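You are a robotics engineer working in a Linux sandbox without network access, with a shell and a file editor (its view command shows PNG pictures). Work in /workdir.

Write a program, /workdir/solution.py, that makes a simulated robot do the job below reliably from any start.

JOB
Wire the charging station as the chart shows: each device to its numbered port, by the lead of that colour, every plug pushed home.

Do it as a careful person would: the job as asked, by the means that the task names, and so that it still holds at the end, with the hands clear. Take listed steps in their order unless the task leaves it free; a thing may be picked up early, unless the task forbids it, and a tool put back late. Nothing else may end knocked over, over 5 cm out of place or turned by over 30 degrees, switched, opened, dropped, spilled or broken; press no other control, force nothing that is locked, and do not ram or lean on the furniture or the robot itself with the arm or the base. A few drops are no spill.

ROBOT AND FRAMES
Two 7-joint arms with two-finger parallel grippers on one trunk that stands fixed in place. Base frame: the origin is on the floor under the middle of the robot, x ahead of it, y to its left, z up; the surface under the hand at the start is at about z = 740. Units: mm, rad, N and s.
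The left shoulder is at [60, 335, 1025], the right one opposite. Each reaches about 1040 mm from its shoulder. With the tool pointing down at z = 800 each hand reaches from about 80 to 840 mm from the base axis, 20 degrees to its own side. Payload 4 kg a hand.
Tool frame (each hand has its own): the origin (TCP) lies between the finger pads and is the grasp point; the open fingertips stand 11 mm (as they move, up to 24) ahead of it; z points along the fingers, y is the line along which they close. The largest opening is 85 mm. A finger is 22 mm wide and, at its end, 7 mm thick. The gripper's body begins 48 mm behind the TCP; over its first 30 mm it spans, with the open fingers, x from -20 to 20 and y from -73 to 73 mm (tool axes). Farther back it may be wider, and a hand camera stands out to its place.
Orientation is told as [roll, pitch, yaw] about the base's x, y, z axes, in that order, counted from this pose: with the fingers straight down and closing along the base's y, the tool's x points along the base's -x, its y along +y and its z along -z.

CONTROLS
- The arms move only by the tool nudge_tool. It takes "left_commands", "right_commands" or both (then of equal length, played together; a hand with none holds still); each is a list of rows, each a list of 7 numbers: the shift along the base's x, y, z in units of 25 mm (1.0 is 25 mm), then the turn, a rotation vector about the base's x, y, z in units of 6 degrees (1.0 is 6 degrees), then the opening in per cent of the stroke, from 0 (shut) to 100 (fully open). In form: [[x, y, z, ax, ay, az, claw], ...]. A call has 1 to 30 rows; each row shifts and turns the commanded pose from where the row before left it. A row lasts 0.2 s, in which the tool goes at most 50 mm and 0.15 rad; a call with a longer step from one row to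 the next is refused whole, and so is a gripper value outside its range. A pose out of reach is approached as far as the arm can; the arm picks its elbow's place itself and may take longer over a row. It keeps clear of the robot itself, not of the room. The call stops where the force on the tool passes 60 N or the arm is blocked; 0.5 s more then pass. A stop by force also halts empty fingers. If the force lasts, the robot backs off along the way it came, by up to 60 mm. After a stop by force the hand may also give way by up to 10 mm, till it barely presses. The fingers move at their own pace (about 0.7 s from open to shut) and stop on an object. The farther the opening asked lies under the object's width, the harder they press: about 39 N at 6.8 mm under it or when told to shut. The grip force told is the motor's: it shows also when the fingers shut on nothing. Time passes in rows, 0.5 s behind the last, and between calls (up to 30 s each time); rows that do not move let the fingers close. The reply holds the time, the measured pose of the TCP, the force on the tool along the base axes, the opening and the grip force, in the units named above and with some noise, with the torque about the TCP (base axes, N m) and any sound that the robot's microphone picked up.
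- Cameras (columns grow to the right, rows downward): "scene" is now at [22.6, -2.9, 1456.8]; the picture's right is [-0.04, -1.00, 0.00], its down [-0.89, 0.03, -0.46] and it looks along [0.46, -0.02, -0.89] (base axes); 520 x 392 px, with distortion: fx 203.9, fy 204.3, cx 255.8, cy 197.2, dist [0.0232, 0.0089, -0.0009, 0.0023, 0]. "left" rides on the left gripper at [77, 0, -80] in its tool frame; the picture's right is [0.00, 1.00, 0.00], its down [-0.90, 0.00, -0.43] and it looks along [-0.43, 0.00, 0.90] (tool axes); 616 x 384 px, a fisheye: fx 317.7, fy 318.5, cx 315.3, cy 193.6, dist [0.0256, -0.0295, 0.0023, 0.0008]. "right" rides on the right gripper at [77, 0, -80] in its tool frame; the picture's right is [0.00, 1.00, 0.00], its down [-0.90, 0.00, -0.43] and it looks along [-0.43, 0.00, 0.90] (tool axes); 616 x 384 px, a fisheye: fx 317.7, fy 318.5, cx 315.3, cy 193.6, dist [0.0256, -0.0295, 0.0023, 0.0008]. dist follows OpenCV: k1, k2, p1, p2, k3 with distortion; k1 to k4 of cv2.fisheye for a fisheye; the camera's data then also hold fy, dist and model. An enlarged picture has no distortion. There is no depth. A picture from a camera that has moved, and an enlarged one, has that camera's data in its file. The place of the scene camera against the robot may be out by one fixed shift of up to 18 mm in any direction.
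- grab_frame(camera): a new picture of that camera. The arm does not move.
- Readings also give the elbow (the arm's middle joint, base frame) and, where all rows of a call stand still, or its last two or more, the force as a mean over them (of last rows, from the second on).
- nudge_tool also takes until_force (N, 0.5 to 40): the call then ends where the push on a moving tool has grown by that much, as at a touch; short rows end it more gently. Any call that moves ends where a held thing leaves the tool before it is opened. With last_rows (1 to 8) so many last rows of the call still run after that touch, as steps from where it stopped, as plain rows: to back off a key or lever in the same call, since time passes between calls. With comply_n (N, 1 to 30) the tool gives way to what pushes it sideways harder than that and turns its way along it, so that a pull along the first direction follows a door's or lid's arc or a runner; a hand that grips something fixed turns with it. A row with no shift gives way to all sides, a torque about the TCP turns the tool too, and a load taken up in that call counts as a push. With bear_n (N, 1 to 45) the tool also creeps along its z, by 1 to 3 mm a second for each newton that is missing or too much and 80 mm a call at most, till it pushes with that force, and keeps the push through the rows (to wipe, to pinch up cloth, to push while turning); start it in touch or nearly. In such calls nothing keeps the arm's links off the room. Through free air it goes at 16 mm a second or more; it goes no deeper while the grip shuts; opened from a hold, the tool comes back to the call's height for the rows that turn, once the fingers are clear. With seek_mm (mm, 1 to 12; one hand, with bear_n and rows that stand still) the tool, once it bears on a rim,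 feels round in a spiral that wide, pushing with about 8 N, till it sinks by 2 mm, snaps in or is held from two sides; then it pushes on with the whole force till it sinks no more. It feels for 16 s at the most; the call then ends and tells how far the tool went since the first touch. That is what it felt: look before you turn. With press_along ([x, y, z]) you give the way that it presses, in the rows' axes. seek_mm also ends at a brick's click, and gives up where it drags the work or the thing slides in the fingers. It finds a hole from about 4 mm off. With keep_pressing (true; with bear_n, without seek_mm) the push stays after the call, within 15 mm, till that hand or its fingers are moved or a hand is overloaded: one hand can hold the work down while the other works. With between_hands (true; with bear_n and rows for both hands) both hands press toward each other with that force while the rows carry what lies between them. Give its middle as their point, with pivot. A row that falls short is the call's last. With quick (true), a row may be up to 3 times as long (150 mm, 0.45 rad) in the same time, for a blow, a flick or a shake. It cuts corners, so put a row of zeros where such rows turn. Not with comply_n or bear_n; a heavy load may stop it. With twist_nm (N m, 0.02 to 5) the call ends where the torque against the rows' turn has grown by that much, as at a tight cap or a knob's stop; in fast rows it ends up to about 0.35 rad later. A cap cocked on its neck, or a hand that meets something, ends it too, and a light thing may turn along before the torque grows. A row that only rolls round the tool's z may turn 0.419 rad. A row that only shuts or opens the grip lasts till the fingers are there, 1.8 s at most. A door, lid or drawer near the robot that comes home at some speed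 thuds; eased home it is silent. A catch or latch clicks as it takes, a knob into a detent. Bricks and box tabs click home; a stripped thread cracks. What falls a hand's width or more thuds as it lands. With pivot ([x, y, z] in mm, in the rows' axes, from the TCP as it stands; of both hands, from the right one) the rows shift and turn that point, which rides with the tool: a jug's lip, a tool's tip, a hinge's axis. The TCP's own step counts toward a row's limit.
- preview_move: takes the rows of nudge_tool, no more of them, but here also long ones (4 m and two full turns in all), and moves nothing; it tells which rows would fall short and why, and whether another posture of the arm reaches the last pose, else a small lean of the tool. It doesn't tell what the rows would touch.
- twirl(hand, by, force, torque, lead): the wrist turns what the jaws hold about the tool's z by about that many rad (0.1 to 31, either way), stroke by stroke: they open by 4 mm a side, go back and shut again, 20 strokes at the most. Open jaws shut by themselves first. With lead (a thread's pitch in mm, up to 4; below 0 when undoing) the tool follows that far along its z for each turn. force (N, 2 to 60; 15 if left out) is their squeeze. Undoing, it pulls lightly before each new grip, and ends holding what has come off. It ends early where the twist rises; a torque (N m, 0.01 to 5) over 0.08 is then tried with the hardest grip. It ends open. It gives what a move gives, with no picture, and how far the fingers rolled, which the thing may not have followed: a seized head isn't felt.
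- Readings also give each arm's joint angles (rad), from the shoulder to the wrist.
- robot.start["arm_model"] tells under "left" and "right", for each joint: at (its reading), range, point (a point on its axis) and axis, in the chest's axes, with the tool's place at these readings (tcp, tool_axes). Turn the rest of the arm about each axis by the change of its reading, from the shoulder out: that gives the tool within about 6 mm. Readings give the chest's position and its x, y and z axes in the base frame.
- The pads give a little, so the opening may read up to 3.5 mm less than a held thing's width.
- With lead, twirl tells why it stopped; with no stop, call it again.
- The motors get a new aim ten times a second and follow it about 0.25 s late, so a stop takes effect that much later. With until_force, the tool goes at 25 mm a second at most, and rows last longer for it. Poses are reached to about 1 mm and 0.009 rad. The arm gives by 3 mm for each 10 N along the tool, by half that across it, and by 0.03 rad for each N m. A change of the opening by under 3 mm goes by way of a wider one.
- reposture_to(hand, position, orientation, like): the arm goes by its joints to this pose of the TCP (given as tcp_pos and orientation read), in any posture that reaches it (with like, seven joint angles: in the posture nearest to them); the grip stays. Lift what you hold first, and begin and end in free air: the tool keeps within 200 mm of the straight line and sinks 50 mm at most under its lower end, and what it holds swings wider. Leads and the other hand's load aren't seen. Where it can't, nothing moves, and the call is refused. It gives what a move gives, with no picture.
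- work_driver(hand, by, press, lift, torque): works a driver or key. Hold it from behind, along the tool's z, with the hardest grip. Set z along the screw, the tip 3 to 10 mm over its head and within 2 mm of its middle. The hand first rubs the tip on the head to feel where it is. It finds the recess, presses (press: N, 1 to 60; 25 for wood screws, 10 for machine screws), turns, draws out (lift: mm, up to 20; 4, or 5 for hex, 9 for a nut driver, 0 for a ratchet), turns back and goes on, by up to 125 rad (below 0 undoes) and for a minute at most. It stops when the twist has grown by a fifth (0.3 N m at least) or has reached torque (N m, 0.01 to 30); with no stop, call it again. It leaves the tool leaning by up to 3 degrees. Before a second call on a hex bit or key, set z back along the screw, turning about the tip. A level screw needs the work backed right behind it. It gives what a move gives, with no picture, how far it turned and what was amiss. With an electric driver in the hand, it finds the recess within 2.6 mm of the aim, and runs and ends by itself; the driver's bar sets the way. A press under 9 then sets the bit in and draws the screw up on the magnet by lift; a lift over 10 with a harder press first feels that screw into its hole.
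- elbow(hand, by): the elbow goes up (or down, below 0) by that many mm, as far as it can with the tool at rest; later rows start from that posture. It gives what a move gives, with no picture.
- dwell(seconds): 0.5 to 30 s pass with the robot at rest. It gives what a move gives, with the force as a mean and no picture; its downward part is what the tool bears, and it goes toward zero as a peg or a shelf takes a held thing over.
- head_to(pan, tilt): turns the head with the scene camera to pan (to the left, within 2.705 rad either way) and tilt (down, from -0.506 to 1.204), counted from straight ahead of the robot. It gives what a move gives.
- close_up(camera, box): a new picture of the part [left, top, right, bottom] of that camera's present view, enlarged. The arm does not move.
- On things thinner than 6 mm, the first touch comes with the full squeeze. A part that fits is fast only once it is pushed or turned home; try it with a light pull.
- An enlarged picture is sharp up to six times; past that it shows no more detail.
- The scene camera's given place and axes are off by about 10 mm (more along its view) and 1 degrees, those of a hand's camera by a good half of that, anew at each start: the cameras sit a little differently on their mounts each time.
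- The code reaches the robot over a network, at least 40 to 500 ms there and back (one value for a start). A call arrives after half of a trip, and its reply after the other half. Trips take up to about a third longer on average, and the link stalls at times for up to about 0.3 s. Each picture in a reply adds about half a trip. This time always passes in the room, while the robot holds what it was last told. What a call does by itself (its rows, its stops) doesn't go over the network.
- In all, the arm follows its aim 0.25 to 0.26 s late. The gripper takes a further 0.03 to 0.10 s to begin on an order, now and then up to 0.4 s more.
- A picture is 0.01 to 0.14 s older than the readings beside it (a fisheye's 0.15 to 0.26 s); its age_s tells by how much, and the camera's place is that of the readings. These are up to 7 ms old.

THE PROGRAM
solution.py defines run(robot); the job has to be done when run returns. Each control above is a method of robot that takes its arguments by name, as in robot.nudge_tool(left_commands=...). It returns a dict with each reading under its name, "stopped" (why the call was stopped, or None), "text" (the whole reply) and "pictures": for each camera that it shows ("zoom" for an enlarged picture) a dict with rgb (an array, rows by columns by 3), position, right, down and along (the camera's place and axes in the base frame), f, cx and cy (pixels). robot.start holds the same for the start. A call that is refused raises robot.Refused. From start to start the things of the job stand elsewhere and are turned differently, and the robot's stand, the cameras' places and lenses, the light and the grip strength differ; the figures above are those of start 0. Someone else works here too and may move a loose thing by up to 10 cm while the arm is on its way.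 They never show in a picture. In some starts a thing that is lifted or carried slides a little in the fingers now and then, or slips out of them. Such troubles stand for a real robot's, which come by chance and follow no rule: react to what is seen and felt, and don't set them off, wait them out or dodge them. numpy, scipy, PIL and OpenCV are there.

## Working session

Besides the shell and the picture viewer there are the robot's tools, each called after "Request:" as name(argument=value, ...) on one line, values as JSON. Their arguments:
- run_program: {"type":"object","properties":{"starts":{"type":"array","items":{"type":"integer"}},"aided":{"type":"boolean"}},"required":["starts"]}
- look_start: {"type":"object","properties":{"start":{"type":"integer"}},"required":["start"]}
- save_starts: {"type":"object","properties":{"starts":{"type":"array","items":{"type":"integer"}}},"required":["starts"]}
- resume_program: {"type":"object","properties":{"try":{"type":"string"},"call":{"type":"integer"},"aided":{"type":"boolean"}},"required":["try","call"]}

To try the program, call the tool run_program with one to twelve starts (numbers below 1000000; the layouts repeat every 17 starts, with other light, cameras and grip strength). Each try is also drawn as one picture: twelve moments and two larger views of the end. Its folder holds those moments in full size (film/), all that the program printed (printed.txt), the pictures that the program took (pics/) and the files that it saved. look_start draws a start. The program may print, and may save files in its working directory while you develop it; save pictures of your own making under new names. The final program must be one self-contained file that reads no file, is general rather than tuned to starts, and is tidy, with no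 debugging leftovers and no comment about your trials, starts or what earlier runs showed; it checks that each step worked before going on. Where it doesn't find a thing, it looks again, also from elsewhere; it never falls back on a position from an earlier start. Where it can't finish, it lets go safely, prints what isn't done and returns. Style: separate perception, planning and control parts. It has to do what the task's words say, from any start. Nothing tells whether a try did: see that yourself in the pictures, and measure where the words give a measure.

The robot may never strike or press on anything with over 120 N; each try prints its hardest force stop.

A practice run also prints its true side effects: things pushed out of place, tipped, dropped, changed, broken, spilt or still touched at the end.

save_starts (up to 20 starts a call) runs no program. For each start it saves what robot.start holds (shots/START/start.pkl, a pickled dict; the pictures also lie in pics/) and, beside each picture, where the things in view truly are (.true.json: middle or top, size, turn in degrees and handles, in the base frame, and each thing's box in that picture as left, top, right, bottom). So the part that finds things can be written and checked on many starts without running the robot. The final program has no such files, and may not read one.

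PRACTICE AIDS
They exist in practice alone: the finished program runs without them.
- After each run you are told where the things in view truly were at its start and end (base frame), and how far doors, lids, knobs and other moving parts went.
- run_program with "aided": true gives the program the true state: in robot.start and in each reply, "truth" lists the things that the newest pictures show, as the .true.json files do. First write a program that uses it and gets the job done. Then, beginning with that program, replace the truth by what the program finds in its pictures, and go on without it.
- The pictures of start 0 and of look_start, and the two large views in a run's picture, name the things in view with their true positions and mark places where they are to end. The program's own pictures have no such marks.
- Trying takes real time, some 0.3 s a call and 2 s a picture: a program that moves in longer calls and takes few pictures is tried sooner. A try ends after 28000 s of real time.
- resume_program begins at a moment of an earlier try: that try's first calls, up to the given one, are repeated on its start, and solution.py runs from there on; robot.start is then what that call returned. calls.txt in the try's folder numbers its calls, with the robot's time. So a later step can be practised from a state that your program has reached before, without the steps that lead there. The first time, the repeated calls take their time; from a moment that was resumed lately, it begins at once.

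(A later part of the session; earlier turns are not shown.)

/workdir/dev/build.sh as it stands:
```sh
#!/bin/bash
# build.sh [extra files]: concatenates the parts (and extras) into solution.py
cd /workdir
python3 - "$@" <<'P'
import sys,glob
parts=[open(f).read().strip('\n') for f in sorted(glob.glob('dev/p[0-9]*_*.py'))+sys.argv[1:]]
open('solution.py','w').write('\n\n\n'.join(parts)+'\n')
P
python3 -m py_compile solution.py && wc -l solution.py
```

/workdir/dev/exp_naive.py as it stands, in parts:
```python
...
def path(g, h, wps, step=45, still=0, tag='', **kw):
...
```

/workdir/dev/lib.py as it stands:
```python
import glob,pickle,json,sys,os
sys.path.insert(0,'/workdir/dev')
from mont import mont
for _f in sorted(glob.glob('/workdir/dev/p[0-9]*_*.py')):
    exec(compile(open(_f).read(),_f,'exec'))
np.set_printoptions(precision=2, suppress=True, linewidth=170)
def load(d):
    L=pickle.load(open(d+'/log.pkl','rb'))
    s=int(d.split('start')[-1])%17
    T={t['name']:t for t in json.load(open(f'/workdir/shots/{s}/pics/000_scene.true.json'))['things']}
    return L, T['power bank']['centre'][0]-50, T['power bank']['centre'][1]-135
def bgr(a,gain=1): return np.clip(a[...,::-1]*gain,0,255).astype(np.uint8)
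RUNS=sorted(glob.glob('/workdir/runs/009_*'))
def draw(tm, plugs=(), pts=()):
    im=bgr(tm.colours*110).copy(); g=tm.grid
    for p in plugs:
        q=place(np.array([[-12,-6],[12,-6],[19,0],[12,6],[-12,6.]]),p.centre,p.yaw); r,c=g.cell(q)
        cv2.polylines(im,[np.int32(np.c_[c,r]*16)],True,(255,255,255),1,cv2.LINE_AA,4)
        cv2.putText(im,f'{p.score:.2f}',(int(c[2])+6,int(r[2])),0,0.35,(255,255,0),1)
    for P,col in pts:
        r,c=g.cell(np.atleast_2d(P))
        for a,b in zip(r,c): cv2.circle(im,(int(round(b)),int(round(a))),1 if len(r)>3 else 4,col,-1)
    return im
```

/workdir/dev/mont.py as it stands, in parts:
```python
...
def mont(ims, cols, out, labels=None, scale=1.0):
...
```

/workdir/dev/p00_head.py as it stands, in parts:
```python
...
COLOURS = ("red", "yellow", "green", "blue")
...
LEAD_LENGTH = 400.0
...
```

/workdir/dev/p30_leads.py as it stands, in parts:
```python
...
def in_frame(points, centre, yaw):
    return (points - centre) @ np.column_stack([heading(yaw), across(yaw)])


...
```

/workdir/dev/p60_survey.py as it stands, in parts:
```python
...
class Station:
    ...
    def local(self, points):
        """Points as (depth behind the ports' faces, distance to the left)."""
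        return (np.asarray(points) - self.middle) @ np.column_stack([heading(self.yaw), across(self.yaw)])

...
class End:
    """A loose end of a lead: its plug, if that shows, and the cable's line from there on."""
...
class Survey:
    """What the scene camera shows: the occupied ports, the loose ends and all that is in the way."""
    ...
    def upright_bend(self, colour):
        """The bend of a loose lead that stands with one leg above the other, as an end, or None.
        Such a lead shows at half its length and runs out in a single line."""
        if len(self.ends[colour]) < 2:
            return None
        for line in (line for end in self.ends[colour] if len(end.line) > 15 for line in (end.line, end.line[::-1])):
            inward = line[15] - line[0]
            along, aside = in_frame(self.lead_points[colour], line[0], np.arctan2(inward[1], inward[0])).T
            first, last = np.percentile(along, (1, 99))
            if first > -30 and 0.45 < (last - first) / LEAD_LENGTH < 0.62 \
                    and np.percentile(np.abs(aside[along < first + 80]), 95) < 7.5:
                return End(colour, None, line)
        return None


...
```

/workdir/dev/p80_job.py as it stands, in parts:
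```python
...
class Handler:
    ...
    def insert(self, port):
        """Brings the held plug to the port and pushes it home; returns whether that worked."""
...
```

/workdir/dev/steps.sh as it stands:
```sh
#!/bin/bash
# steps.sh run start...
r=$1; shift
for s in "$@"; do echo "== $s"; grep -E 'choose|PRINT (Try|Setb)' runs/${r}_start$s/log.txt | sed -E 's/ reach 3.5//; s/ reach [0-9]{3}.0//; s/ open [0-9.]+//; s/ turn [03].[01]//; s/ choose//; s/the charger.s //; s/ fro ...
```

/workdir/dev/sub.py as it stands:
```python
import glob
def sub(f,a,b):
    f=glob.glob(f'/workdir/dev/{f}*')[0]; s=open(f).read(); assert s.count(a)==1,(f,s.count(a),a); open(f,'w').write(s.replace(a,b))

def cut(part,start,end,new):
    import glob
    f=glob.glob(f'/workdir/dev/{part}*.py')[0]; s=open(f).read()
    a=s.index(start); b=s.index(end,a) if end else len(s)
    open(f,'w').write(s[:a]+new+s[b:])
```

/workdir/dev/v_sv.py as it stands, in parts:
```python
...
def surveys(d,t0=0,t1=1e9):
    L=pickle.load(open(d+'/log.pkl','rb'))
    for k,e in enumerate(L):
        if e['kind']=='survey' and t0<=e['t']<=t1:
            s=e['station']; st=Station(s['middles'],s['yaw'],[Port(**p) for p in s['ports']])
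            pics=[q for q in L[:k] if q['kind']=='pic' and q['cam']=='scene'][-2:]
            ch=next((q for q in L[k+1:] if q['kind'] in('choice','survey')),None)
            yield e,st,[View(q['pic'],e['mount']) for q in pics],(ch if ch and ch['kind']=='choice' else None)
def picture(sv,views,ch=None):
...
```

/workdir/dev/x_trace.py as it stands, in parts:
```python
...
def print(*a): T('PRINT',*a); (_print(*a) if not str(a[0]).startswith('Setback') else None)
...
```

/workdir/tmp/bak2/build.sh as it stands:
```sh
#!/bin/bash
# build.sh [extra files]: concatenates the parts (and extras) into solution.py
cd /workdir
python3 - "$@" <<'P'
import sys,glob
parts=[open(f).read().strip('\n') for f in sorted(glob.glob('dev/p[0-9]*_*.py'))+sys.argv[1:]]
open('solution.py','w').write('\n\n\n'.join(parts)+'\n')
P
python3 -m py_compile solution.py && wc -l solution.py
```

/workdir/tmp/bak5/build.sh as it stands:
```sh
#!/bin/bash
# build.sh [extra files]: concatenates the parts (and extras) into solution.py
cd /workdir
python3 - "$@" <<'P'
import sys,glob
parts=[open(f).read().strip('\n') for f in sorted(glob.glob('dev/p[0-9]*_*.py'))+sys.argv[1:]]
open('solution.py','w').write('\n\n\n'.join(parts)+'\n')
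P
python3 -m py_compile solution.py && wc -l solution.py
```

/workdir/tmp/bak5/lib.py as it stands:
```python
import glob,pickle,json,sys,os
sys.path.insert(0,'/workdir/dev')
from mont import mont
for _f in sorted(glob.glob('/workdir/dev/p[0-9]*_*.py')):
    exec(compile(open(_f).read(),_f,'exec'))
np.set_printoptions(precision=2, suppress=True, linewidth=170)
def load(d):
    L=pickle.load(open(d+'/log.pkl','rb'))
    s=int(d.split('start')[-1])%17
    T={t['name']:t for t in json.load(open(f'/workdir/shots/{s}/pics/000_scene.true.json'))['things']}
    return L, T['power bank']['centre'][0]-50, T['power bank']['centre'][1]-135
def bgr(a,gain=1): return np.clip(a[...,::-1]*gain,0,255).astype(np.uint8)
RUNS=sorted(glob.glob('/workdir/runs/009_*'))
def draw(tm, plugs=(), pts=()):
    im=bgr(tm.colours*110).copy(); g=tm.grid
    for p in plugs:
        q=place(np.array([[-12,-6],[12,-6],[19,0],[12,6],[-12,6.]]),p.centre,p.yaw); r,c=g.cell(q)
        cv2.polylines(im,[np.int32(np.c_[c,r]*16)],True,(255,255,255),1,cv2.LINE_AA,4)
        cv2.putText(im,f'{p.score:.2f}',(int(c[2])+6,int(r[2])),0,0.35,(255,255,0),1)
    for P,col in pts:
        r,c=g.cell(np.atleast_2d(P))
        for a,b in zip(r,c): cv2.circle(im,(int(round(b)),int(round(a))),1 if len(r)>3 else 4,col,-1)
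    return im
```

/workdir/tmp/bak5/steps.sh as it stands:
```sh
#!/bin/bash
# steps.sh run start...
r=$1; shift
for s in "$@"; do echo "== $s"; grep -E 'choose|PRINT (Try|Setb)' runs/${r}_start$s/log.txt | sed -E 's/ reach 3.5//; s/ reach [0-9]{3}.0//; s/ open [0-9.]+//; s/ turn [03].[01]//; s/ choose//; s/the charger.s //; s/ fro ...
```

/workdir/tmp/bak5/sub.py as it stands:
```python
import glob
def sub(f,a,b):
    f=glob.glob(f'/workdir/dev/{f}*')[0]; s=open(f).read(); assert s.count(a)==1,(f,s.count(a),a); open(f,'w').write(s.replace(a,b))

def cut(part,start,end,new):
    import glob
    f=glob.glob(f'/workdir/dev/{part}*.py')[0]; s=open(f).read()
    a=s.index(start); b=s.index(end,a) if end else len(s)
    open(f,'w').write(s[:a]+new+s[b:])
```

Request:
run_program(starts=[11,2,3,6,7,8,15,10], aided=true)

```text
start 11: the program ran to its end; ended at 1572 s after 806 calls; force stops 0; side effects: none; picture: runs/038_start11/film.png
truly, at the start (base frame, mm): red lead middle [372.0, 58.0, 742.0]; red plug middle [486.0, 95.0, 744.0], turned -86.0 degrees; red plug middle [491.0, 39.0, 744.0], turned -86.0 degrees; blue lead middle [380.0, -169.0, 742.0]; blue plug middle [495.0, -134.0, 744.0], turned -86.0 degrees; blue plug middle [498.0, -190.0, 744.0], turned -86.0 degrees; yellow lead middle [375.0, 290.0, 742.0]; yellow plug middle [487.0, 246.0, 744.0], turned -125.0 degrees; yellow plug middle [455.0, 201.0, 744.0], turned -125.0 degrees; green lead middle [416.0, -54.0, 742.0]; green plug middle [531.0, -24.0, 744.0], turned -89.0 degrees; green plug middle [532.0, -80.0, 744.0], turned -89.0 degrees; travel speaker middle [633.0, -95.0, 775.0], turned -90.0 degrees; pocket router middle [639.0, -195.0, 768.0], turned -90.0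 degrees; power bank middle [640.0, 175.0, 768.0], turned -90.0 degrees; scrap tray middle [385.0, -430.0, 755.0], turned -90.0 degrees
truly, at the end (base frame, mm): red lead middle [473.0, 163.0, 753.0]; red plug middle [578.0, 275.0, 768.0], turned -90.0 degrees; red plug middle [578.0, 58.0, 768.0], turned -90.0 degrees; blue lead middle [463.0, 130.0, 754.0]; blue plug middle [578.0, 175.0, 768.0], turned -90.0 degrees; blue plug middle [578.0, 94.0, 768.0], turned -90.0 degrees; yellow lead middle [464.0, -66.0, 753.0]; yellow plug middle [578.0, -14.0, 768.0], turned -90.0 degrees; yellow plug middle [578.0, -94.0, 768.0], turned -90.0 degrees; green lead middle [473.0, -87.0, 756.0]; green plug middle [578.0, 22.0, 768.0], turned -90.0 degrees; green plug middle [578.0, -194.0, 768.0], turned -90.0 degrees; switch module middle [346.0, 601.0, 752.0], turned -93.0 degrees; earpiece speaker middle [400.0, -560.0, 749.0], turned -90.0 degrees; cover frame middle [380.0, 460.0, 747.0], turned -92.0 degrees; switch module middle [346.0, 654.0, 752.0], turned -86.0 degrees
All eight plugs are home.

start 2: the program ran to its end; ended at 1259 s after 671 calls; force stops 0; side effects: none; picture: runs/038_start2/film.png
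truly, at the start (base frame, mm): red lead middle [431.0, 156.0, 742.0]; red plug middle [548.0, 184.0, 744.0], turned -90.0 degrees; red plug middle [547.0, 128.0, 744.0], turned -90.0 degrees; blue lead middle [371.0, -118.0, 742.0]; blue plug middle [489.0, -95.0, 744.0], turned -92.0 degrees; blue plug middle [487.0, -151.0, 744.0], turned -92.0 degrees; yellow lead middle [451.0, 256.0, 742.0]; yellow plug middle [564.0, 295.0, 744.0], turned -84.0 degrees; yellow plug middle [570.0, 240.0, 744.0], turned -84.0 degrees; green lead middle [467.0, -16.0, 742.0]; green plug middle [575.0, 37.0, 744.0], turned -77.0 degrees; green plug middle [587.0, -17.0, 744.0], turned -77.0 degrees; travel speaker middle [683.0, -95.0, 775.0], turned -90.0 degrees; pocket router middle [689.0, -195.0, 768.0], turned -90.0 degrees; power bank middle [690.0, 175.0, 768.0], turned -90.0 degrees; scrap tray middle [435.0, -430.0, 755.0], turned -90.0 degrees
truly, at the end (base frame, mm): red lead middle [523.0, 167.0, 756.0]; red plug middle [628.0, 275.0, 768.0], turned -90.0 degrees; red plug middle [628.0, 58.0, 768.0], turned -90.0 degrees; blue lead middle [514.0, 142.0, 753.0]; blue plug middle [628.0, 176.0, 768.0], turned -90.0 degrees; blue plug middle [628.0, 94.0, 768.0], turned -90.0 degrees; yellow lead middle [513.0, -59.0, 753.0]; yellow plug middle [628.0, -14.0, 768.0], turned -90.0 degrees; yellow plug middle [628.0, -95.0, 768.0], turned -90.0 degrees; green lead middle [524.0, -85.0, 758.0]; green plug middle [628.0, -195.0, 768.0], turned 90.0 degrees; green plug middle [628.0, 22.0, 768.0], turned 90.0 degrees; switch module middle [396.0, 601.0, 752.0], turned -93.0 degrees; earpiece speaker middle [450.0, -560.0, 749.0], turned -90.0 degrees; switch module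 middle [396.0, 654.0, 752.0], turned -86.0 degrees; cover frame middle [430.0, 460.0, 747.0], turned -92.0 degrees
All eight plugs are home.

start 3: the program ran to its end; ended at 1757 s after 815 calls; force stops 0; side effects: none; picture: runs/038_start3/film.png
truly, at the start (base frame, mm): red lead middle [360.0, -22.0, 742.0]; red plug middle [477.0, 4.0, 744.0], turned -91.0 degrees; red plug middle [476.0, -52.0, 744.0], turned -91.0 degrees; blue lead middle [323.0, -348.0, 742.0]; blue plug middle [419.0, -276.0, 744.0], turned -67.0 degrees; blue plug middle [441.0, -328.0, 744.0], turned -67.0 degrees; yellow lead middle [375.0, 75.0, 742.0]; yellow plug middle [479.0, 134.0, 744.0], turned -74.0 degrees; yellow plug middle [495.0, 80.0, 744.0], turned -74.0 degrees; green lead middle [353.0, -191.0, 742.0]; green plug middle [445.0, -115.0, 744.0], turned -64.0 degrees; green plug middle [469.0, -165.0, 744.0], turned -64.0 degrees; power bank middle [590.0, 25.0, 768.0], turned -90.0 degrees; loan phone middle [612.0, 125.0, 768.0], turned -90.0 degrees; pocket router middle [589.0, -345.0, 768.0], turned -90.0 degrees; travel speaker middle [583.0, -245.0, 775.0], turned -90.0 degrees
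truly, at the end (base frame, mm): red lead middle [424.0, 17.0, 758.0]; red plug middle [528.0, -92.0, 768.0], turned 90.0 degrees; red plug middle [528.0, 125.0, 768.0], turned 90.0 degrees; blue lead middle [415.0, -1.0, 753.0]; blue plug middle [528.0, 25.0, 768.0], turned -90.0 degrees; blue plug middle [528.0, -56.0, 769.0], turned -90.0 degrees; yellow lead middle [413.0, -201.0, 755.0]; yellow plug middle [528.0, -164.0, 768.0], turned -90.0 degrees; yellow plug middle [528.0, -245.0, 768.0], turned -90.0 degrees; green lead middle [424.0, -236.0, 754.0]; green plug middle [528.0, -128.0, 768.0], turned -90.0 degrees; green plug middle [528.0, -345.0, 768.0], turned -90.0 degrees; switch module middle [296.0, 557.0, 752.0], turned -92.0 degrees; switch module middle [296.0, 504.0, 752.0], turned -86.0 degrees; scrap tray middle [335.0, -580.0, 755.0], turned -90.0 degrees; switch module middle [296.0, 610.0, 752.0], turned -85.0 degrees
All eight plugs are home.

start 6: the program ran to its end; ended at 1154 s after 671 calls; force stops 0; side effects: none; picture: runs/038_start6/film.png
truly, at the start (base frame, mm): red lead middle [286.0, 31.0, 742.0]; red plug middle [390.0, 91.0, 744.0], turned -74.0 degrees; red plug middle [406.0, 37.0, 744.0], turned -74.0 degrees; blue lead middle [332.0, -299.0, 742.0]; blue plug middle [413.0, -211.0, 744.0], turned -56.0 degrees; blue plug middle [444.0, -257.0, 744.0], turned -56.0 degrees; yellow lead middle [327.0, 147.0, 742.0]; yellow plug middle [425.0, 216.0, 744.0], turned -68.0 degrees; yellow plug middle [446.0, 164.0, 744.0], turned -68.0 degrees; green lead middle [319.0, -172.0, 742.0]; green plug middle [424.0, -114.0, 744.0], turned -75.0 degrees; green plug middle [439.0, -168.0, 744.0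], turned -75.0 degrees; power bank middle [540.0, 125.0, 768.0], turned -90.0 degrees; loan phone middle [562.0, 225.0, 768.0], turned -90.0 degrees; travel speaker middle [533.0, -145.0, 775.0], turned -90.0 degrees; pocket router middle [539.0, -245.0, 768.0], turned -90.0 degrees
truly, at the end (base frame, mm): red lead middle [374.0, 114.0, 754.0]; red plug middle [478.0, 225.0, 768.0], turned -90.0 degrees; red plug middle [478.0, 8.0, 768.0], turned -90.0 degrees; blue lead middle [363.0, 81.0, 755.0]; blue plug middle [478.0, 125.0, 768.0], turned -90.0 degrees; blue plug middle [478.0, 44.0, 768.0], turned -90.0 degrees; yellow lead middle [388.0, -95.0, 753.0]; yellow plug middle [478.0, -64.0, 768.0], turned 90.0 degrees; yellow plug middle [478.0, -145.0, 768.0], turned 90.0 degrees; green lead middle [375.0, -133.0, 754.0]; green plug middle [478.0, -245.0, 768.0], turned 90.0 degrees; green plug middle [478.0, -28.0, 768.0], turned 90.0 degrees; wide rocker middle [332.0, 518.0, 744.0], turned -93.0 degrees; wide rocker middle [332.0, 582.0, 744.0], turned -94.0 degrees; switch module middle [246.0, 551.0, 752.0], turned -93.0 degrees; earpiece speaker middle [300.0, -610.0, 749.0], turned -90.0 degrees
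All eight plugs are home.

start 7: the program ran to its end; ended at 1843 s after 1144 calls; force stops 0; side effects: none; picture: runs/038_start7/film.png
truly, at the start (base frame, mm): red lead middle [310.0, 57.0, 742.0]; red plug middle [427.0, 86.0, 744.0], turned -89.0 degrees; red plug middle [428.0, 30.0, 744.0], turned -89.0 degrees; blue lead middle [258.0, -240.0, 742.0]; blue plug middle [347.0, -160.0, 744.0], turned -62.0 degrees; blue plug middle [374.0, -209.0, 744.0], turned -62.0 degrees; yellow lead middle [293.0, 259.0, 742.0]; yellow plug middle [411.0, 235.0, 744.0], turned -115.0 degrees; yellow plug middle [388.0, 185.0, 744.0], turned -115.0 degrees; green lead middle [311.0, -58.0, 742.0]; green plug middle [427.0, -86.0, 744.0], turned -117.0 degrees; green plug middle [402.0, -136.0, 744.0], turned -117.0 degrees; pocket router middle [539.0, -245.0, 768.0], turned -90.0 degrees; travel speaker middle [533.0, -145.0, 775.0], turned -90.0 degrees; power bank middle [540.0, 125.0, 768.0], turned -90.0 degrees; loan phone middle [562.0, 225.0, 768.0], turned -90.0 degrees
truly, at the end (base frame, mm): red lead middle [373.0, 120.0, 754.0]; red plug middle [478.0, 225.0, 768.0], turned -90.0 degrees; red plug middle [478.0, 8.0, 768.0], turned -90.0 degrees; blue lead middle [340.0, 34.0, 751.0]; blue plug middle [383.0, 144.0, 748.0], turned -46.0 degrees; blue plug middle [478.0, 44.0, 768.0], turned -90.0 degrees; yellow lead middle [363.0, -100.0, 755.0]; yellow plug middle [478.0, -64.0, 768.0], turned -90.0 degrees; yellow plug middle [478.0, -145.0, 768.0], turned -90.0 degrees; green lead middle [374.0, -140.0, 754.0]; green plug middle [478.0, -244.0, 768.0], turned 90.0 degrees; green plug middle [478.0, -28.0, 768.0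], turned 90.0 degrees; wide rocker middle [332.0, 518.0, 744.0], turned -93.0 degrees; wide rocker middle [332.0, 582.0, 744.0], turned -94.0 degrees; scrap tray middle [285.0, -480.0, 755.0], turned -90.0 degrees; switch module middle [246.0, 551.0, 752.0], turned -93.0 degrees
Not done: the blue plug is not home in device 2 from the left.

start 8: the program ran to its end; ended at 1183 s after 608 calls; force stops 0; side effects: none; picture: runs/038_start8/film.png
truly, at the start (base frame, mm): red lead middle [431.0, 30.0, 742.0]; red plug middle [510.0, 120.0, 744.0], turned -55.0 degrees; red plug middle [542.0, 75.0, 744.0], turned -55.0 degrees; blue lead middle [351.0, -201.0, 742.0]; blue plug middle [469.0, -182.0, 744.0], turned -94.0 degrees; blue plug middle [465.0, -238.0, 744.0], turned -94.0 degrees; yellow lead middle [378.0, 240.0, 742.0]; yellow plug middle [497.0, 227.0, 744.0], turned -110.0 degrees; yellow plug middle [478.0, 174.0, 744.0], turned -110.0 degrees; green lead middle [424.0, -116.0, 742.0]; green plug middle [541.0, -89.0, 744.0], turned -91.0 degrees; green plug middle [540.0, -145.0, 744.0], turned -91.0 degrees; power bank middle [640.0, 125.0, 768.0], turned -90.0 degrees; loan phone middle [662.0, 225.0, 768.0], turned -90.0 degrees; cover frame middle [510.0, 410.0, 747.0], turned -87.0 degrees; travel speaker middle [633.0, -145.0, 775.0], turned -90.0 degrees
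truly, at the end (base frame, mm): red lead middle [473.0, 120.0, 754.0]; red plug middle [578.0, 8.0, 768.0], turned 90.0 degrees; red plug middle [578.0, 225.0, 768.0], turned 90.0 degrees; blue lead middle [464.0, 76.0, 755.0]; blue plug middle [578.0, 125.0, 768.0], turned -90.0 degrees; blue plug middle [578.0, 44.0, 768.0], turned -90.0 degrees; yellow lead middle [463.0, -109.0, 755.0]; yellow plug middle [578.0, -64.0, 768.0], turned -90.0 degrees; yellow plug middle [578.0, -144.0, 768.0], turned -90.0 degrees; green lead middle [474.0, -134.0, 754.0]; green plug middle [578.0, -28.0, 768.0], turned -90.0 degrees; green plug middle [578.0, -245.0, 768.0], turned -90.0 degrees; switch module middle [346.0, 551.0, 752.0], turned -93.0 degrees; switch module middle [346.0, 604.0, 752.0], turned -86.0 degrees; scrap tray middle [385.0, -480.0, 755.0], turned -90.0 degrees; earpiece speaker middle [400.0, -610.0, 749.0], turned -90.0 degrees
All eight plugs are home.

start 15: the program ran to its end; ended at 1435 s after 779 calls; force stops 0; side effects: none; picture: runs/038_start15/film.png
truly, at the start (base frame, mm): red lead middle [358.0, 170.0, 742.0]; red plug middle [478.0, 168.0, 744.0], turned -105.0 degrees; red plug middle [464.0, 114.0, 744.0], turned -105.0 degrees; blue lead middle [362.0, -131.0, 742.0]; blue plug middle [478.0, -161.0, 744.0], turned -118.0 degrees; blue plug middle [452.0, -210.0, 744.0], turned -118.0 degrees; yellow lead middle [373.0, 273.0, 742.0]; yellow plug middle [493.0, 267.0, 744.0], turned -106.0 degrees; yellow plug middle [478.0, 213.0, 744.0], turned -106.0 degrees; green lead middle [330.0, 67.0, 742.0]; green plug middle [449.0, 51.0, 744.0], turned -111.0 degrees; green plug middle [429.0, -1.0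, 744.0], turned -111.0 degrees; travel speaker middle [583.0, -95.0, 775.0], turned -90.0 degrees; pocket router middle [589.0, -195.0, 768.0], turned -90.0 degrees; power bank middle [590.0, 175.0, 768.0], turned -90.0 degrees; charging chart middle [794.0, 40.0, 873.0], turned -90.0 degrees
truly, at the end (base frame, mm): red lead middle [440.0, 165.0, 756.0]; red plug middle [528.0, 275.0, 768.0], turned 90.0 degrees; red plug middle [528.0, 58.0, 768.0], turned 90.0 degrees; blue lead middle [425.0, 155.0, 756.0]; blue plug middle [528.0, 94.0, 768.0], turned -90.0 degrees; blue plug middle [528.0, 175.0, 768.0], turned -90.0 degrees; yellow lead middle [413.0, -58.0, 754.0]; yellow plug middle [528.0, -14.0, 768.0], turned -90.0 degrees; yellow plug middle [528.0, -94.0, 768.0], turned -90.0 degrees; green lead middle [449.0, -84.0, 754.0]; green plug middle [528.0, -195.0, 768.0], turned -90.0 degrees; green plug middle [528.0, 22.0, 768.0], turned -90.0 degrees; earpiece speaker middle [350.0, -560.0, 749.0], turned -90.0 degrees; switch module middle [296.0, 601.0, 752.0], turned -93.0 degrees; wide rocker middle [382.0, 568.0, 744.0], turned -93.0 degrees; cover frame middle [330.0, 460.0, 747.0], turned -92.0 degrees
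All eight plugs are home.

start 10: the program ran to its end; ended at 1411 s after 671 calls; force stops 0; side effects: none; picture: runs/038_start10/film.png
truly, at the start (base frame, mm): red lead middle [363.0, 62.0, 743.0]; red plug middle [471.0, 12.0, 744.0], turned -127.0 degrees; red plug middle [439.0, -31.0, 744.0], turned -128.0 degrees; blue lead middle [281.0, -210.0, 742.0]; blue plug middle [395.0, -247.0, 744.0], turned -122.0 degrees; blue plug middle [366.0, -295.0, 744.0], turned -122.0 degrees; yellow lead middle [366.0, 111.0, 743.0]; yellow plug middle [482.0, 116.0, 744.0], turned -97.0 degrees; yellow plug middle [481.0, 79.0, 744.0], turned -99.0 degrees; green lead middle [376.0, -99.0, 742.0]; green plug middle [491.0, -65.0, 744.0], turned -87.0 degrees; green plug middle [493.0, -121.0, 744.0], turned -87.0 degrees; pocket router middle [589.0, -345.0, 768.0], turned -90.0 degrees; travel speaker middle [583.0, -245.0, 775.0], turned -90.0 degrees; power bank middle [590.0, 25.0, 768.0], turned -90.0 degrees; loan phone middle [612.0, 125.0, 768.0], turned -90.0 degrees
truly, at the end (base frame, mm): red lead middle [425.0, 25.0, 758.0]; red plug middle [528.0, -91.0, 768.0], turned 90.0 degrees; red plug middle [528.0, 125.0, 768.0], turned 90.0 degrees; blue lead middle [413.0, -16.0, 753.0]; blue plug middle [528.0, 24.0, 768.0], turned -90.0 degrees; blue plug middle [528.0, -55.0, 768.0], turned -90.0 degrees; yellow lead middle [413.0, -211.0, 755.0]; yellow plug middle [528.0, -164.0, 768.0], turned -90.0 degrees; yellow plug middle [528.0, -245.0, 768.0], turned -90.0 degrees; green lead middle [424.0, -236.0, 754.0]; green plug middle [528.0, -128.0, 768.0], turned -90.0 degrees; green plug middle [528.0, -344.0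, 768.0], turned -90.0 degrees; switch module middle [296.0, 557.0, 752.0], turned -92.0 degrees; switch module middle [296.0, 504.0, 752.0], turned -86.0 degrees; scrap tray middle [335.0, -580.0, 755.0], turned -90.0 degrees; switch module middle [296.0, 610.0, 752.0], turned -85.0 degrees
All eight plugs are home.
```

```bash
cd /workdir; dev/steps.sh 038 7 3; cat > dev/v_after.py <<'E'
# before/after crops for the moves whose log line matches a pattern
import sys,re; sys.path.insert(0,'/workdir/dev')
from lib import *
from v_sv import surveys,picture
pat=sys.argv[1]; ims=[];lab=[]
for d in sorted(glob.glob(f'/workdir/runs/{sys.argv[2]}')):
    if not os.path.exists(d+'/log.pkl'): continue
    times=[float(l.split()[0]) for l in open(d+'/log.txt') if ' choose ' in l and re.search(pat,l)]
    S=list(surveys(d))
    for k,(e,st,views,ch) in enumerate(S[:-1]):
        if ch and any(e['t']<=t<S[k+1][0]['t'] for t in times):
            x0=int(np.clip(450-st.local(ch['point'])[1]-100,0,700))
            for j,(ee,s2,v2,c2) in enumerate(S[k:k+2]):
                ims.append(picture(Survey(s2,v2),v2,c2 if j==0 else None)[20:380,x0:x0+200]); lab.append(f"{d.split('start')[-1]} {ee['t']:.0f}" if j==0 else 'after')
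print(len(ims)//2)
mont(ims,10,'/workdir/tmp/a.png',lab,0.72)
E
python3 dev/v_after.py 'TIP' '038_start*'
```

```text
== 7
57 INJECT edge red;57 L red [-240 94] -> ([-296, 108], -0.0) LIFT;106 INJECT edge green;106 R green [-209 2] -> ([-296, -92], -0.0) LIFT;155 R green [-247 -67] reach 40.0 -> ([-247, -67], -3.11) CROWDED TIP;189 L red [-293 153] -> ([-296, 76], 0.15) LIFT;206 !the fingers did not close on the red lead alone.;216 L red [-289 142] -> ([-296, 52], 0.3) LIFT;270 L red [-85 68] -> port 2;316 L red [-86 111] -> device 1;362 L green [-289 -160] -> ([-296, -140], 0.15) LIFT;423 R green [-291 -131] -> ([-296, -116], -0.0) LIFT;478 R green [-108 -60] -> port 3;523 R green [ -95 -146] -> device 4;568 L blue [-295 -280] -> ([-271, 28], 0.45) LIFT;627 INJECT edge blue;627 L blue [-224 13] -> ([-296, 108], -0.3) LIFT;676 R yellow [-274 305] -> ([-287, -100], -0.15) LIFT;730 R yellow [-90 -91] -> port 4;772 R yellow [ -94 -181] -> device 3;814 L blue [-110 20] -> device 2 CROWDED;824 !the fingers met something above the table.;832 L blue [-110 20] -> device 2 CROWDED;842 !the fingers met something above the table.;850 L blue [-284 77] -> ([-295, 146], -0.81);881 R blue [-136 19] reach -9.0 -> ([-121, 4], -0.4);886 !the blue plug is not where it was seen.;892 R blue [-136 19] reach -9.0 -> ([-121, 4], -0.4);897 !the blue plug is not where it was seen.;903 L blue [-164 49] reach 35.0 -> ([-162, 21], -0.4) CROWDED;916 !the fingers did not close on the blue lead alone.;924 L blue [-276 142] reach 36.0 -> ([-218, 102], 2.53) CROWDED;930 !the blue cable is not where it was seen.;936 L blue [-208 75] reach 83.0 -> ([-250, 130], -0.92);969 L blue [-230 106] -> device 2;973 !the blue plug is not where it was seen.;979 L blue [-230 105] -> device 2;983 !the blue plug is not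 where it was seen.;989 L blue [-222 96] reach -9.0 -> ([-121, 123], -0.4);994 !the blue plug is not where it was seen.;1000 L blue [-248 131] reach 35.0 -> ([-162, 140], -0.4);1036 L blue [-126 125] reach 43.0 -> ([-113, 104], -0.4);1071 L blue [-81 98] -> device 2 CROWDED;1080 !the fingers met something above the table.;1087 L blue [-115 108] reach 39.0 -> ([-126, 133], -0.37);1121 L blue [-97 102] -> port 1;1162 L blue [-291 144] -> ([-279, 60], 0.3) LIFT;1215 L blue [-104 171] -> device 2;1253 L blue [-122 155] -> device 2;1291 R blue [-290 105] -> ([-287, 164], -0.15) LIFT;1343 L blue [-111 95] -> port 1;1386 L blue [-71 187] -> device 2;1424 L blue [-102 148] -> device 2;1462 L blue [-102 147] -> device 2;1500 L blue [-124 126] reach 35.0 -> ([-146, 121], 0.4);1533 L blue [-128 130] reach 35.0 -> ([-138, 121], 0.4);1567 L blue [-120 129] reach 35.0 -> ([-138, 121], 0.4);1600 L blue [-122 129] reach 35.0 -> ([-138, 121], 0.4);1634 L blue [-122 127] reach 35.0 -> ([-146, 121], 0.4);1667 L blue [-129 130] reach 35.0 -> ([-138, 121], 0.4);1702 L blue [-121 129] reach 35.0 -> ([-146, 129], 0.4);1736 L blue [-107 159] -> device 2;1775 L blue [-125 125] reach 35.0 -> ([-146, 121], 0.4);1809 L blue [-129 129] reach 35.0 -> ([-146, 121], 0.4);

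== 3
96 INJECT edge red;96 R red [-241 60] -> ([-296, 60], 0.15) LIFT;153 INJECT edge green;153 R green [-245 -73] -> ([-287, -52], -0.15) LIFT;213 R green [-209 -35] reach 40.0 -> ([-209, -35], 3.12) CROWDED TIP;253 R green [-237 2] -> ([-295, -36], -0.15) LIFT;314 R red [-219 39] reach 40.0 -> ([-219, 39], -2.99) CROWDED TIP;355 R red [-91 51] -> port 2 CROWDED;368 !the fingers met something above the table.;377 L red [-90 66] -> device 1 CROWDED;391 !the fingers met something above the table.;401 R red [-91 51] -> port 2 CROWDED;414 !the fingers met something above the table.;423 L red [-90 66] -> device 1 CROWDED;438 !the fingers met something above the table.;448 L blue [-299 -252] -> ([-295, -36], 0.45) LIFT;517 INJECT edge blue;517 R blue [-282 10] -> ([-296, -4], 0.3) LIFT;576 R green [-253 -75] -> ([-287, -68], -0.3) LIFT;636 R green [-132 -210] -> device 4;686 R green [ -41 -178] -> port 3;739 L yellow [-249 164] -> ([-296, -148], 0.45) LIFT;804 R yellow [-140 -25] -> port 4;856 R yellow [ -57 -123] -> device 3;905 R blue [-298 13] -> ([-296, 156], -0.0) LIFT;964 R blue [-103 112] -> port 1;1020 L blue [-100 202] -> device 2;1072 R red [-72 60] -> port 2 CROWDED;1083 !the fingers met something above the table.;1092 R red [-72 60] -> port 2 CROWDED;1104 !the fingers met something above the table.;1114 R red [-110 58] reach 35.0 -> ([-146, 161], 0.4) CROWDED;1132 !the fingers did not close on the red lead alone.;1142 L red [-79 73] -> device 1 CROWDED;1154 !the fingers met something above the table.;1164 L red [-79 74] -> device 1 CROWDED;1176 !the fingers met something above the table.;1186 R red [-132 46] reach 63.0 -> ([-195, 15], 0.47) CROWDED;1204 !the fingers did not close on the red lead alone.;1214 R red [-229 -2] reach 36.0 -> ([-165, 25], -2.73) CROWDED;1253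 R red [-159 13] reach 36.0 -> ([-94, 39], -2.76) CROWDED;1260 !the red cable is not where it was seen.;1268 R red [-165 26] reach 36.0 -> ([-100, 54], -2.73) CROWDED;1306 R red [-98 13] reach 36.0 -> ([-67, 76], -2.33) CROWDED;1323 !the fingers did not close on the red lead alone.;1333 R red [-120 -20] -> ([-296, 139], -0.0) LIFT;1393 L red [-299 137] -> ([-296, 108], 0.15) LIFT;1453 R red [-89 95] -> port 2;1508 L red [-106 174] -> device 1;

15
```

View /workdir/tmp/a.png

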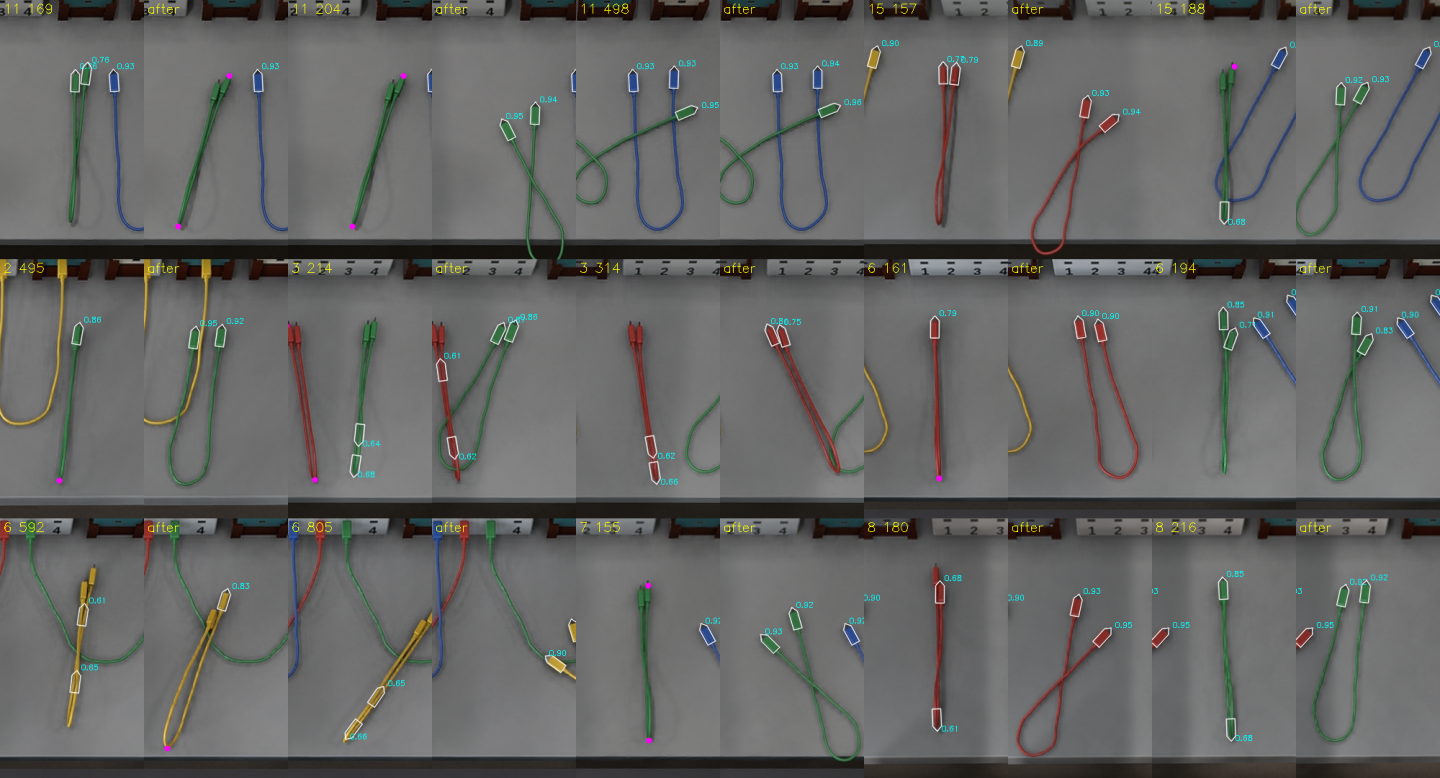

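```bash
cd /workdir && cat > tmp/e4.py <<'E'
import sys; sys.path.insert(0,'/workdir/dev')
from sub import *
cut('p60','        if len(self.ends[colour]) < 2:','        return None\n\n\ndef plug_share','''        ends = self.ends[colour] if len(self.ends[colour]) == 2 else []
        plugs = [end.point for end in ends if end.plug and end.plug.score > 0.75]
        lines = [line for end in ends if len(end.line) > 15 for line in (end.line, end.line[::-1])]
        for line in (line for line in lines if all(np.linalg.norm(plug - line[0]) > 35 for plug in plugs)):
            inward = line[15] - line[0]
            along, aside = in_frame(self.lead_points[colour], line[0], np.arctan2(inward[1], inward[0])).T
            first, last = np.percentile(along, (1, 99))
            half_width = np.percentile(np.abs(aside[along < first + 80]), 95)
            if first > -30 and 0.45 < (last - first) / LEAD_LENGTH < 0.62 and half_width < 11:
                return End(colour, None, line)
''')
E
python3 tmp/e4.py && sed -n '/def upright_bend/,/^def plug_share/p' dev/p60_survey.py && cat > dev/t_upright.py <<'E'
import sys; sys.path.insert(0,'/workdir/dev')
from lib import *
from v_sv import surveys,picture
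from multiprocessing import Pool
def one(d):
    out=[];n=0
    for e,st,views,ch in surveys(d):
        sv=Survey(st,views); n+=1
        for c in COLOURS:
            b=sv.upright_bend(c)
            if b is not None:
                x0=int(np.clip(450-st.local(b.line[min(25,len(b.line)-1)])[1]-80,0,740)); im=picture(sv,views)
                cv2.circle(im,(int(450-st.local(b.line[0])[1]),int(40-st.local(b.line[0])[0])),9,(0,0,0),1)
                out.append((d,e['t'],c,im[20:380,x0:x0+160]))
    return n,out
if __name__=='__main__':
    ds=[d for pat in sys.argv[1:] for d in sorted(glob.glob(f'/workdir/runs/{pat}')) if os.path.exists(d+'/log.pkl')]
    R=Pool(2).map(one,ds); hits=[h for _,o in R for h in o]
    print(sum(n for n,_ in R),'surveys',len(hits),'hits')
    if hits: mont([h[3] for h in hits[:72]],18,'/workdir/tmp/a.png',[f"{h[0].split('start')[-1]} {h[1]:.0f} {h[2][0]}" for h in hits[:72]],0.52)
E
time python3 dev/t_upright.py '038_start*' '037_start*'
```

```text
    def upright_bend(self, colour):
        """The bend of a loose lead that stands with one leg above the other, as an end, or None.
        Such a lead shows at half its length and runs out in a single line."""
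        ends = self.ends[colour] if len(self.ends[colour]) == 2 else []
        plugs = [end.point for end in ends if end.plug and end.plug.score > 0.75]
        lines = [line for end in ends if len(end.line) > 15 for line in (end.line, end.line[::-1])]
        for line in (line for line in lines if all(np.linalg.norm(plug - line[0]) > 35 for plug in plugs)):
            inward = line[15] - line[0]
            along, aside = in_frame(self.lead_points[colour], line[0], np.arctan2(inward[1], inward[0])).T
            first, last = np.percentile(along, (1, 99))
            half_width = np.percentile(np.abs(aside[along < first + 80]), 95)
            if first > -30 and 0.45 < (last - first) / LEAD_LENGTH < 0.62 and half_width < 11:
                return End(colour, None, line)
        return None


def plug_share(views, station, port, least):
457 surveys 73 hits
real	2m22.508s
user	4m28.695s
sys	0m3.614s
```

View /workdir/tmp/a.png

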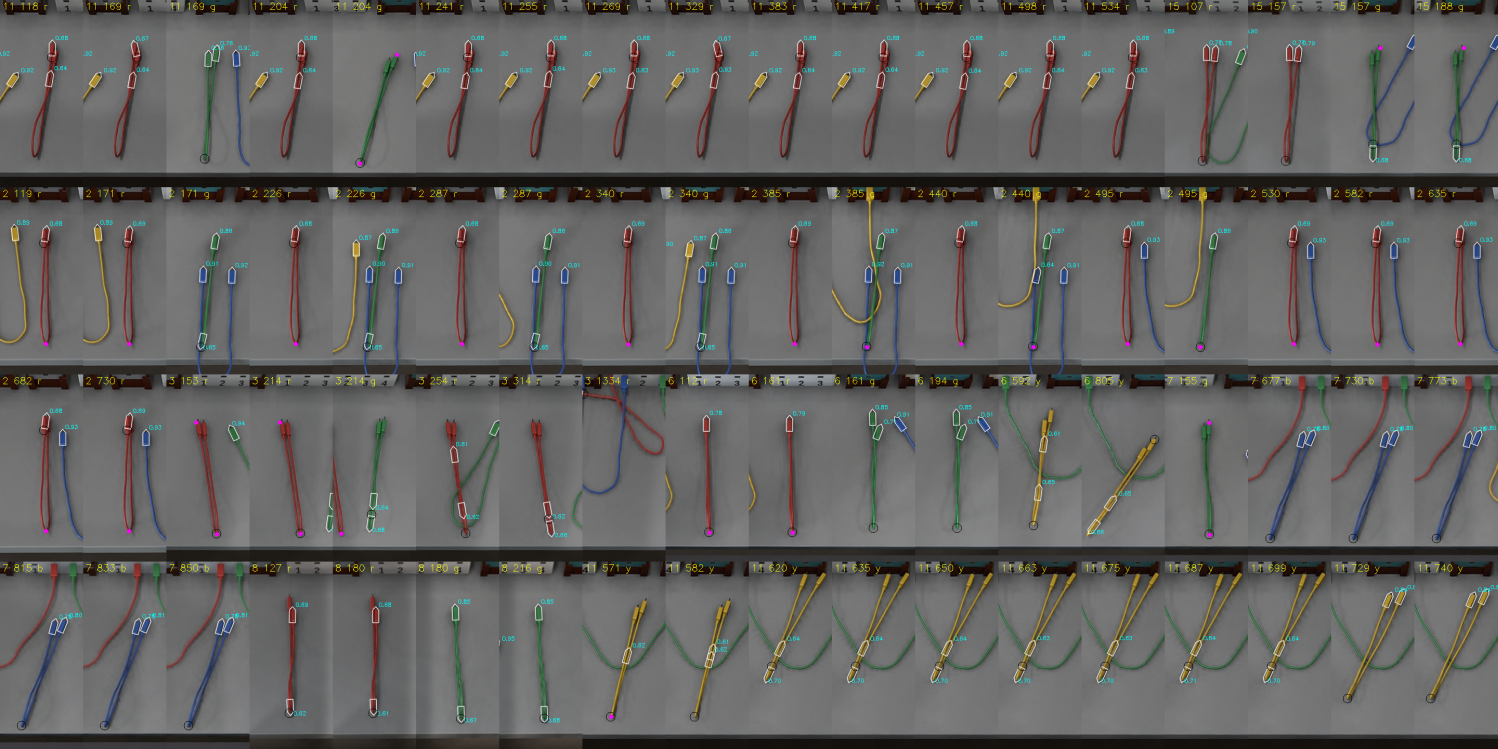

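```bash
cd /workdir && dev/build.sh dev/x_trace.py dev/x_edge.py && rm -rf tmp/bak6 && cp -r dev tmp/bak6
```

```text
2064 solution.py
```

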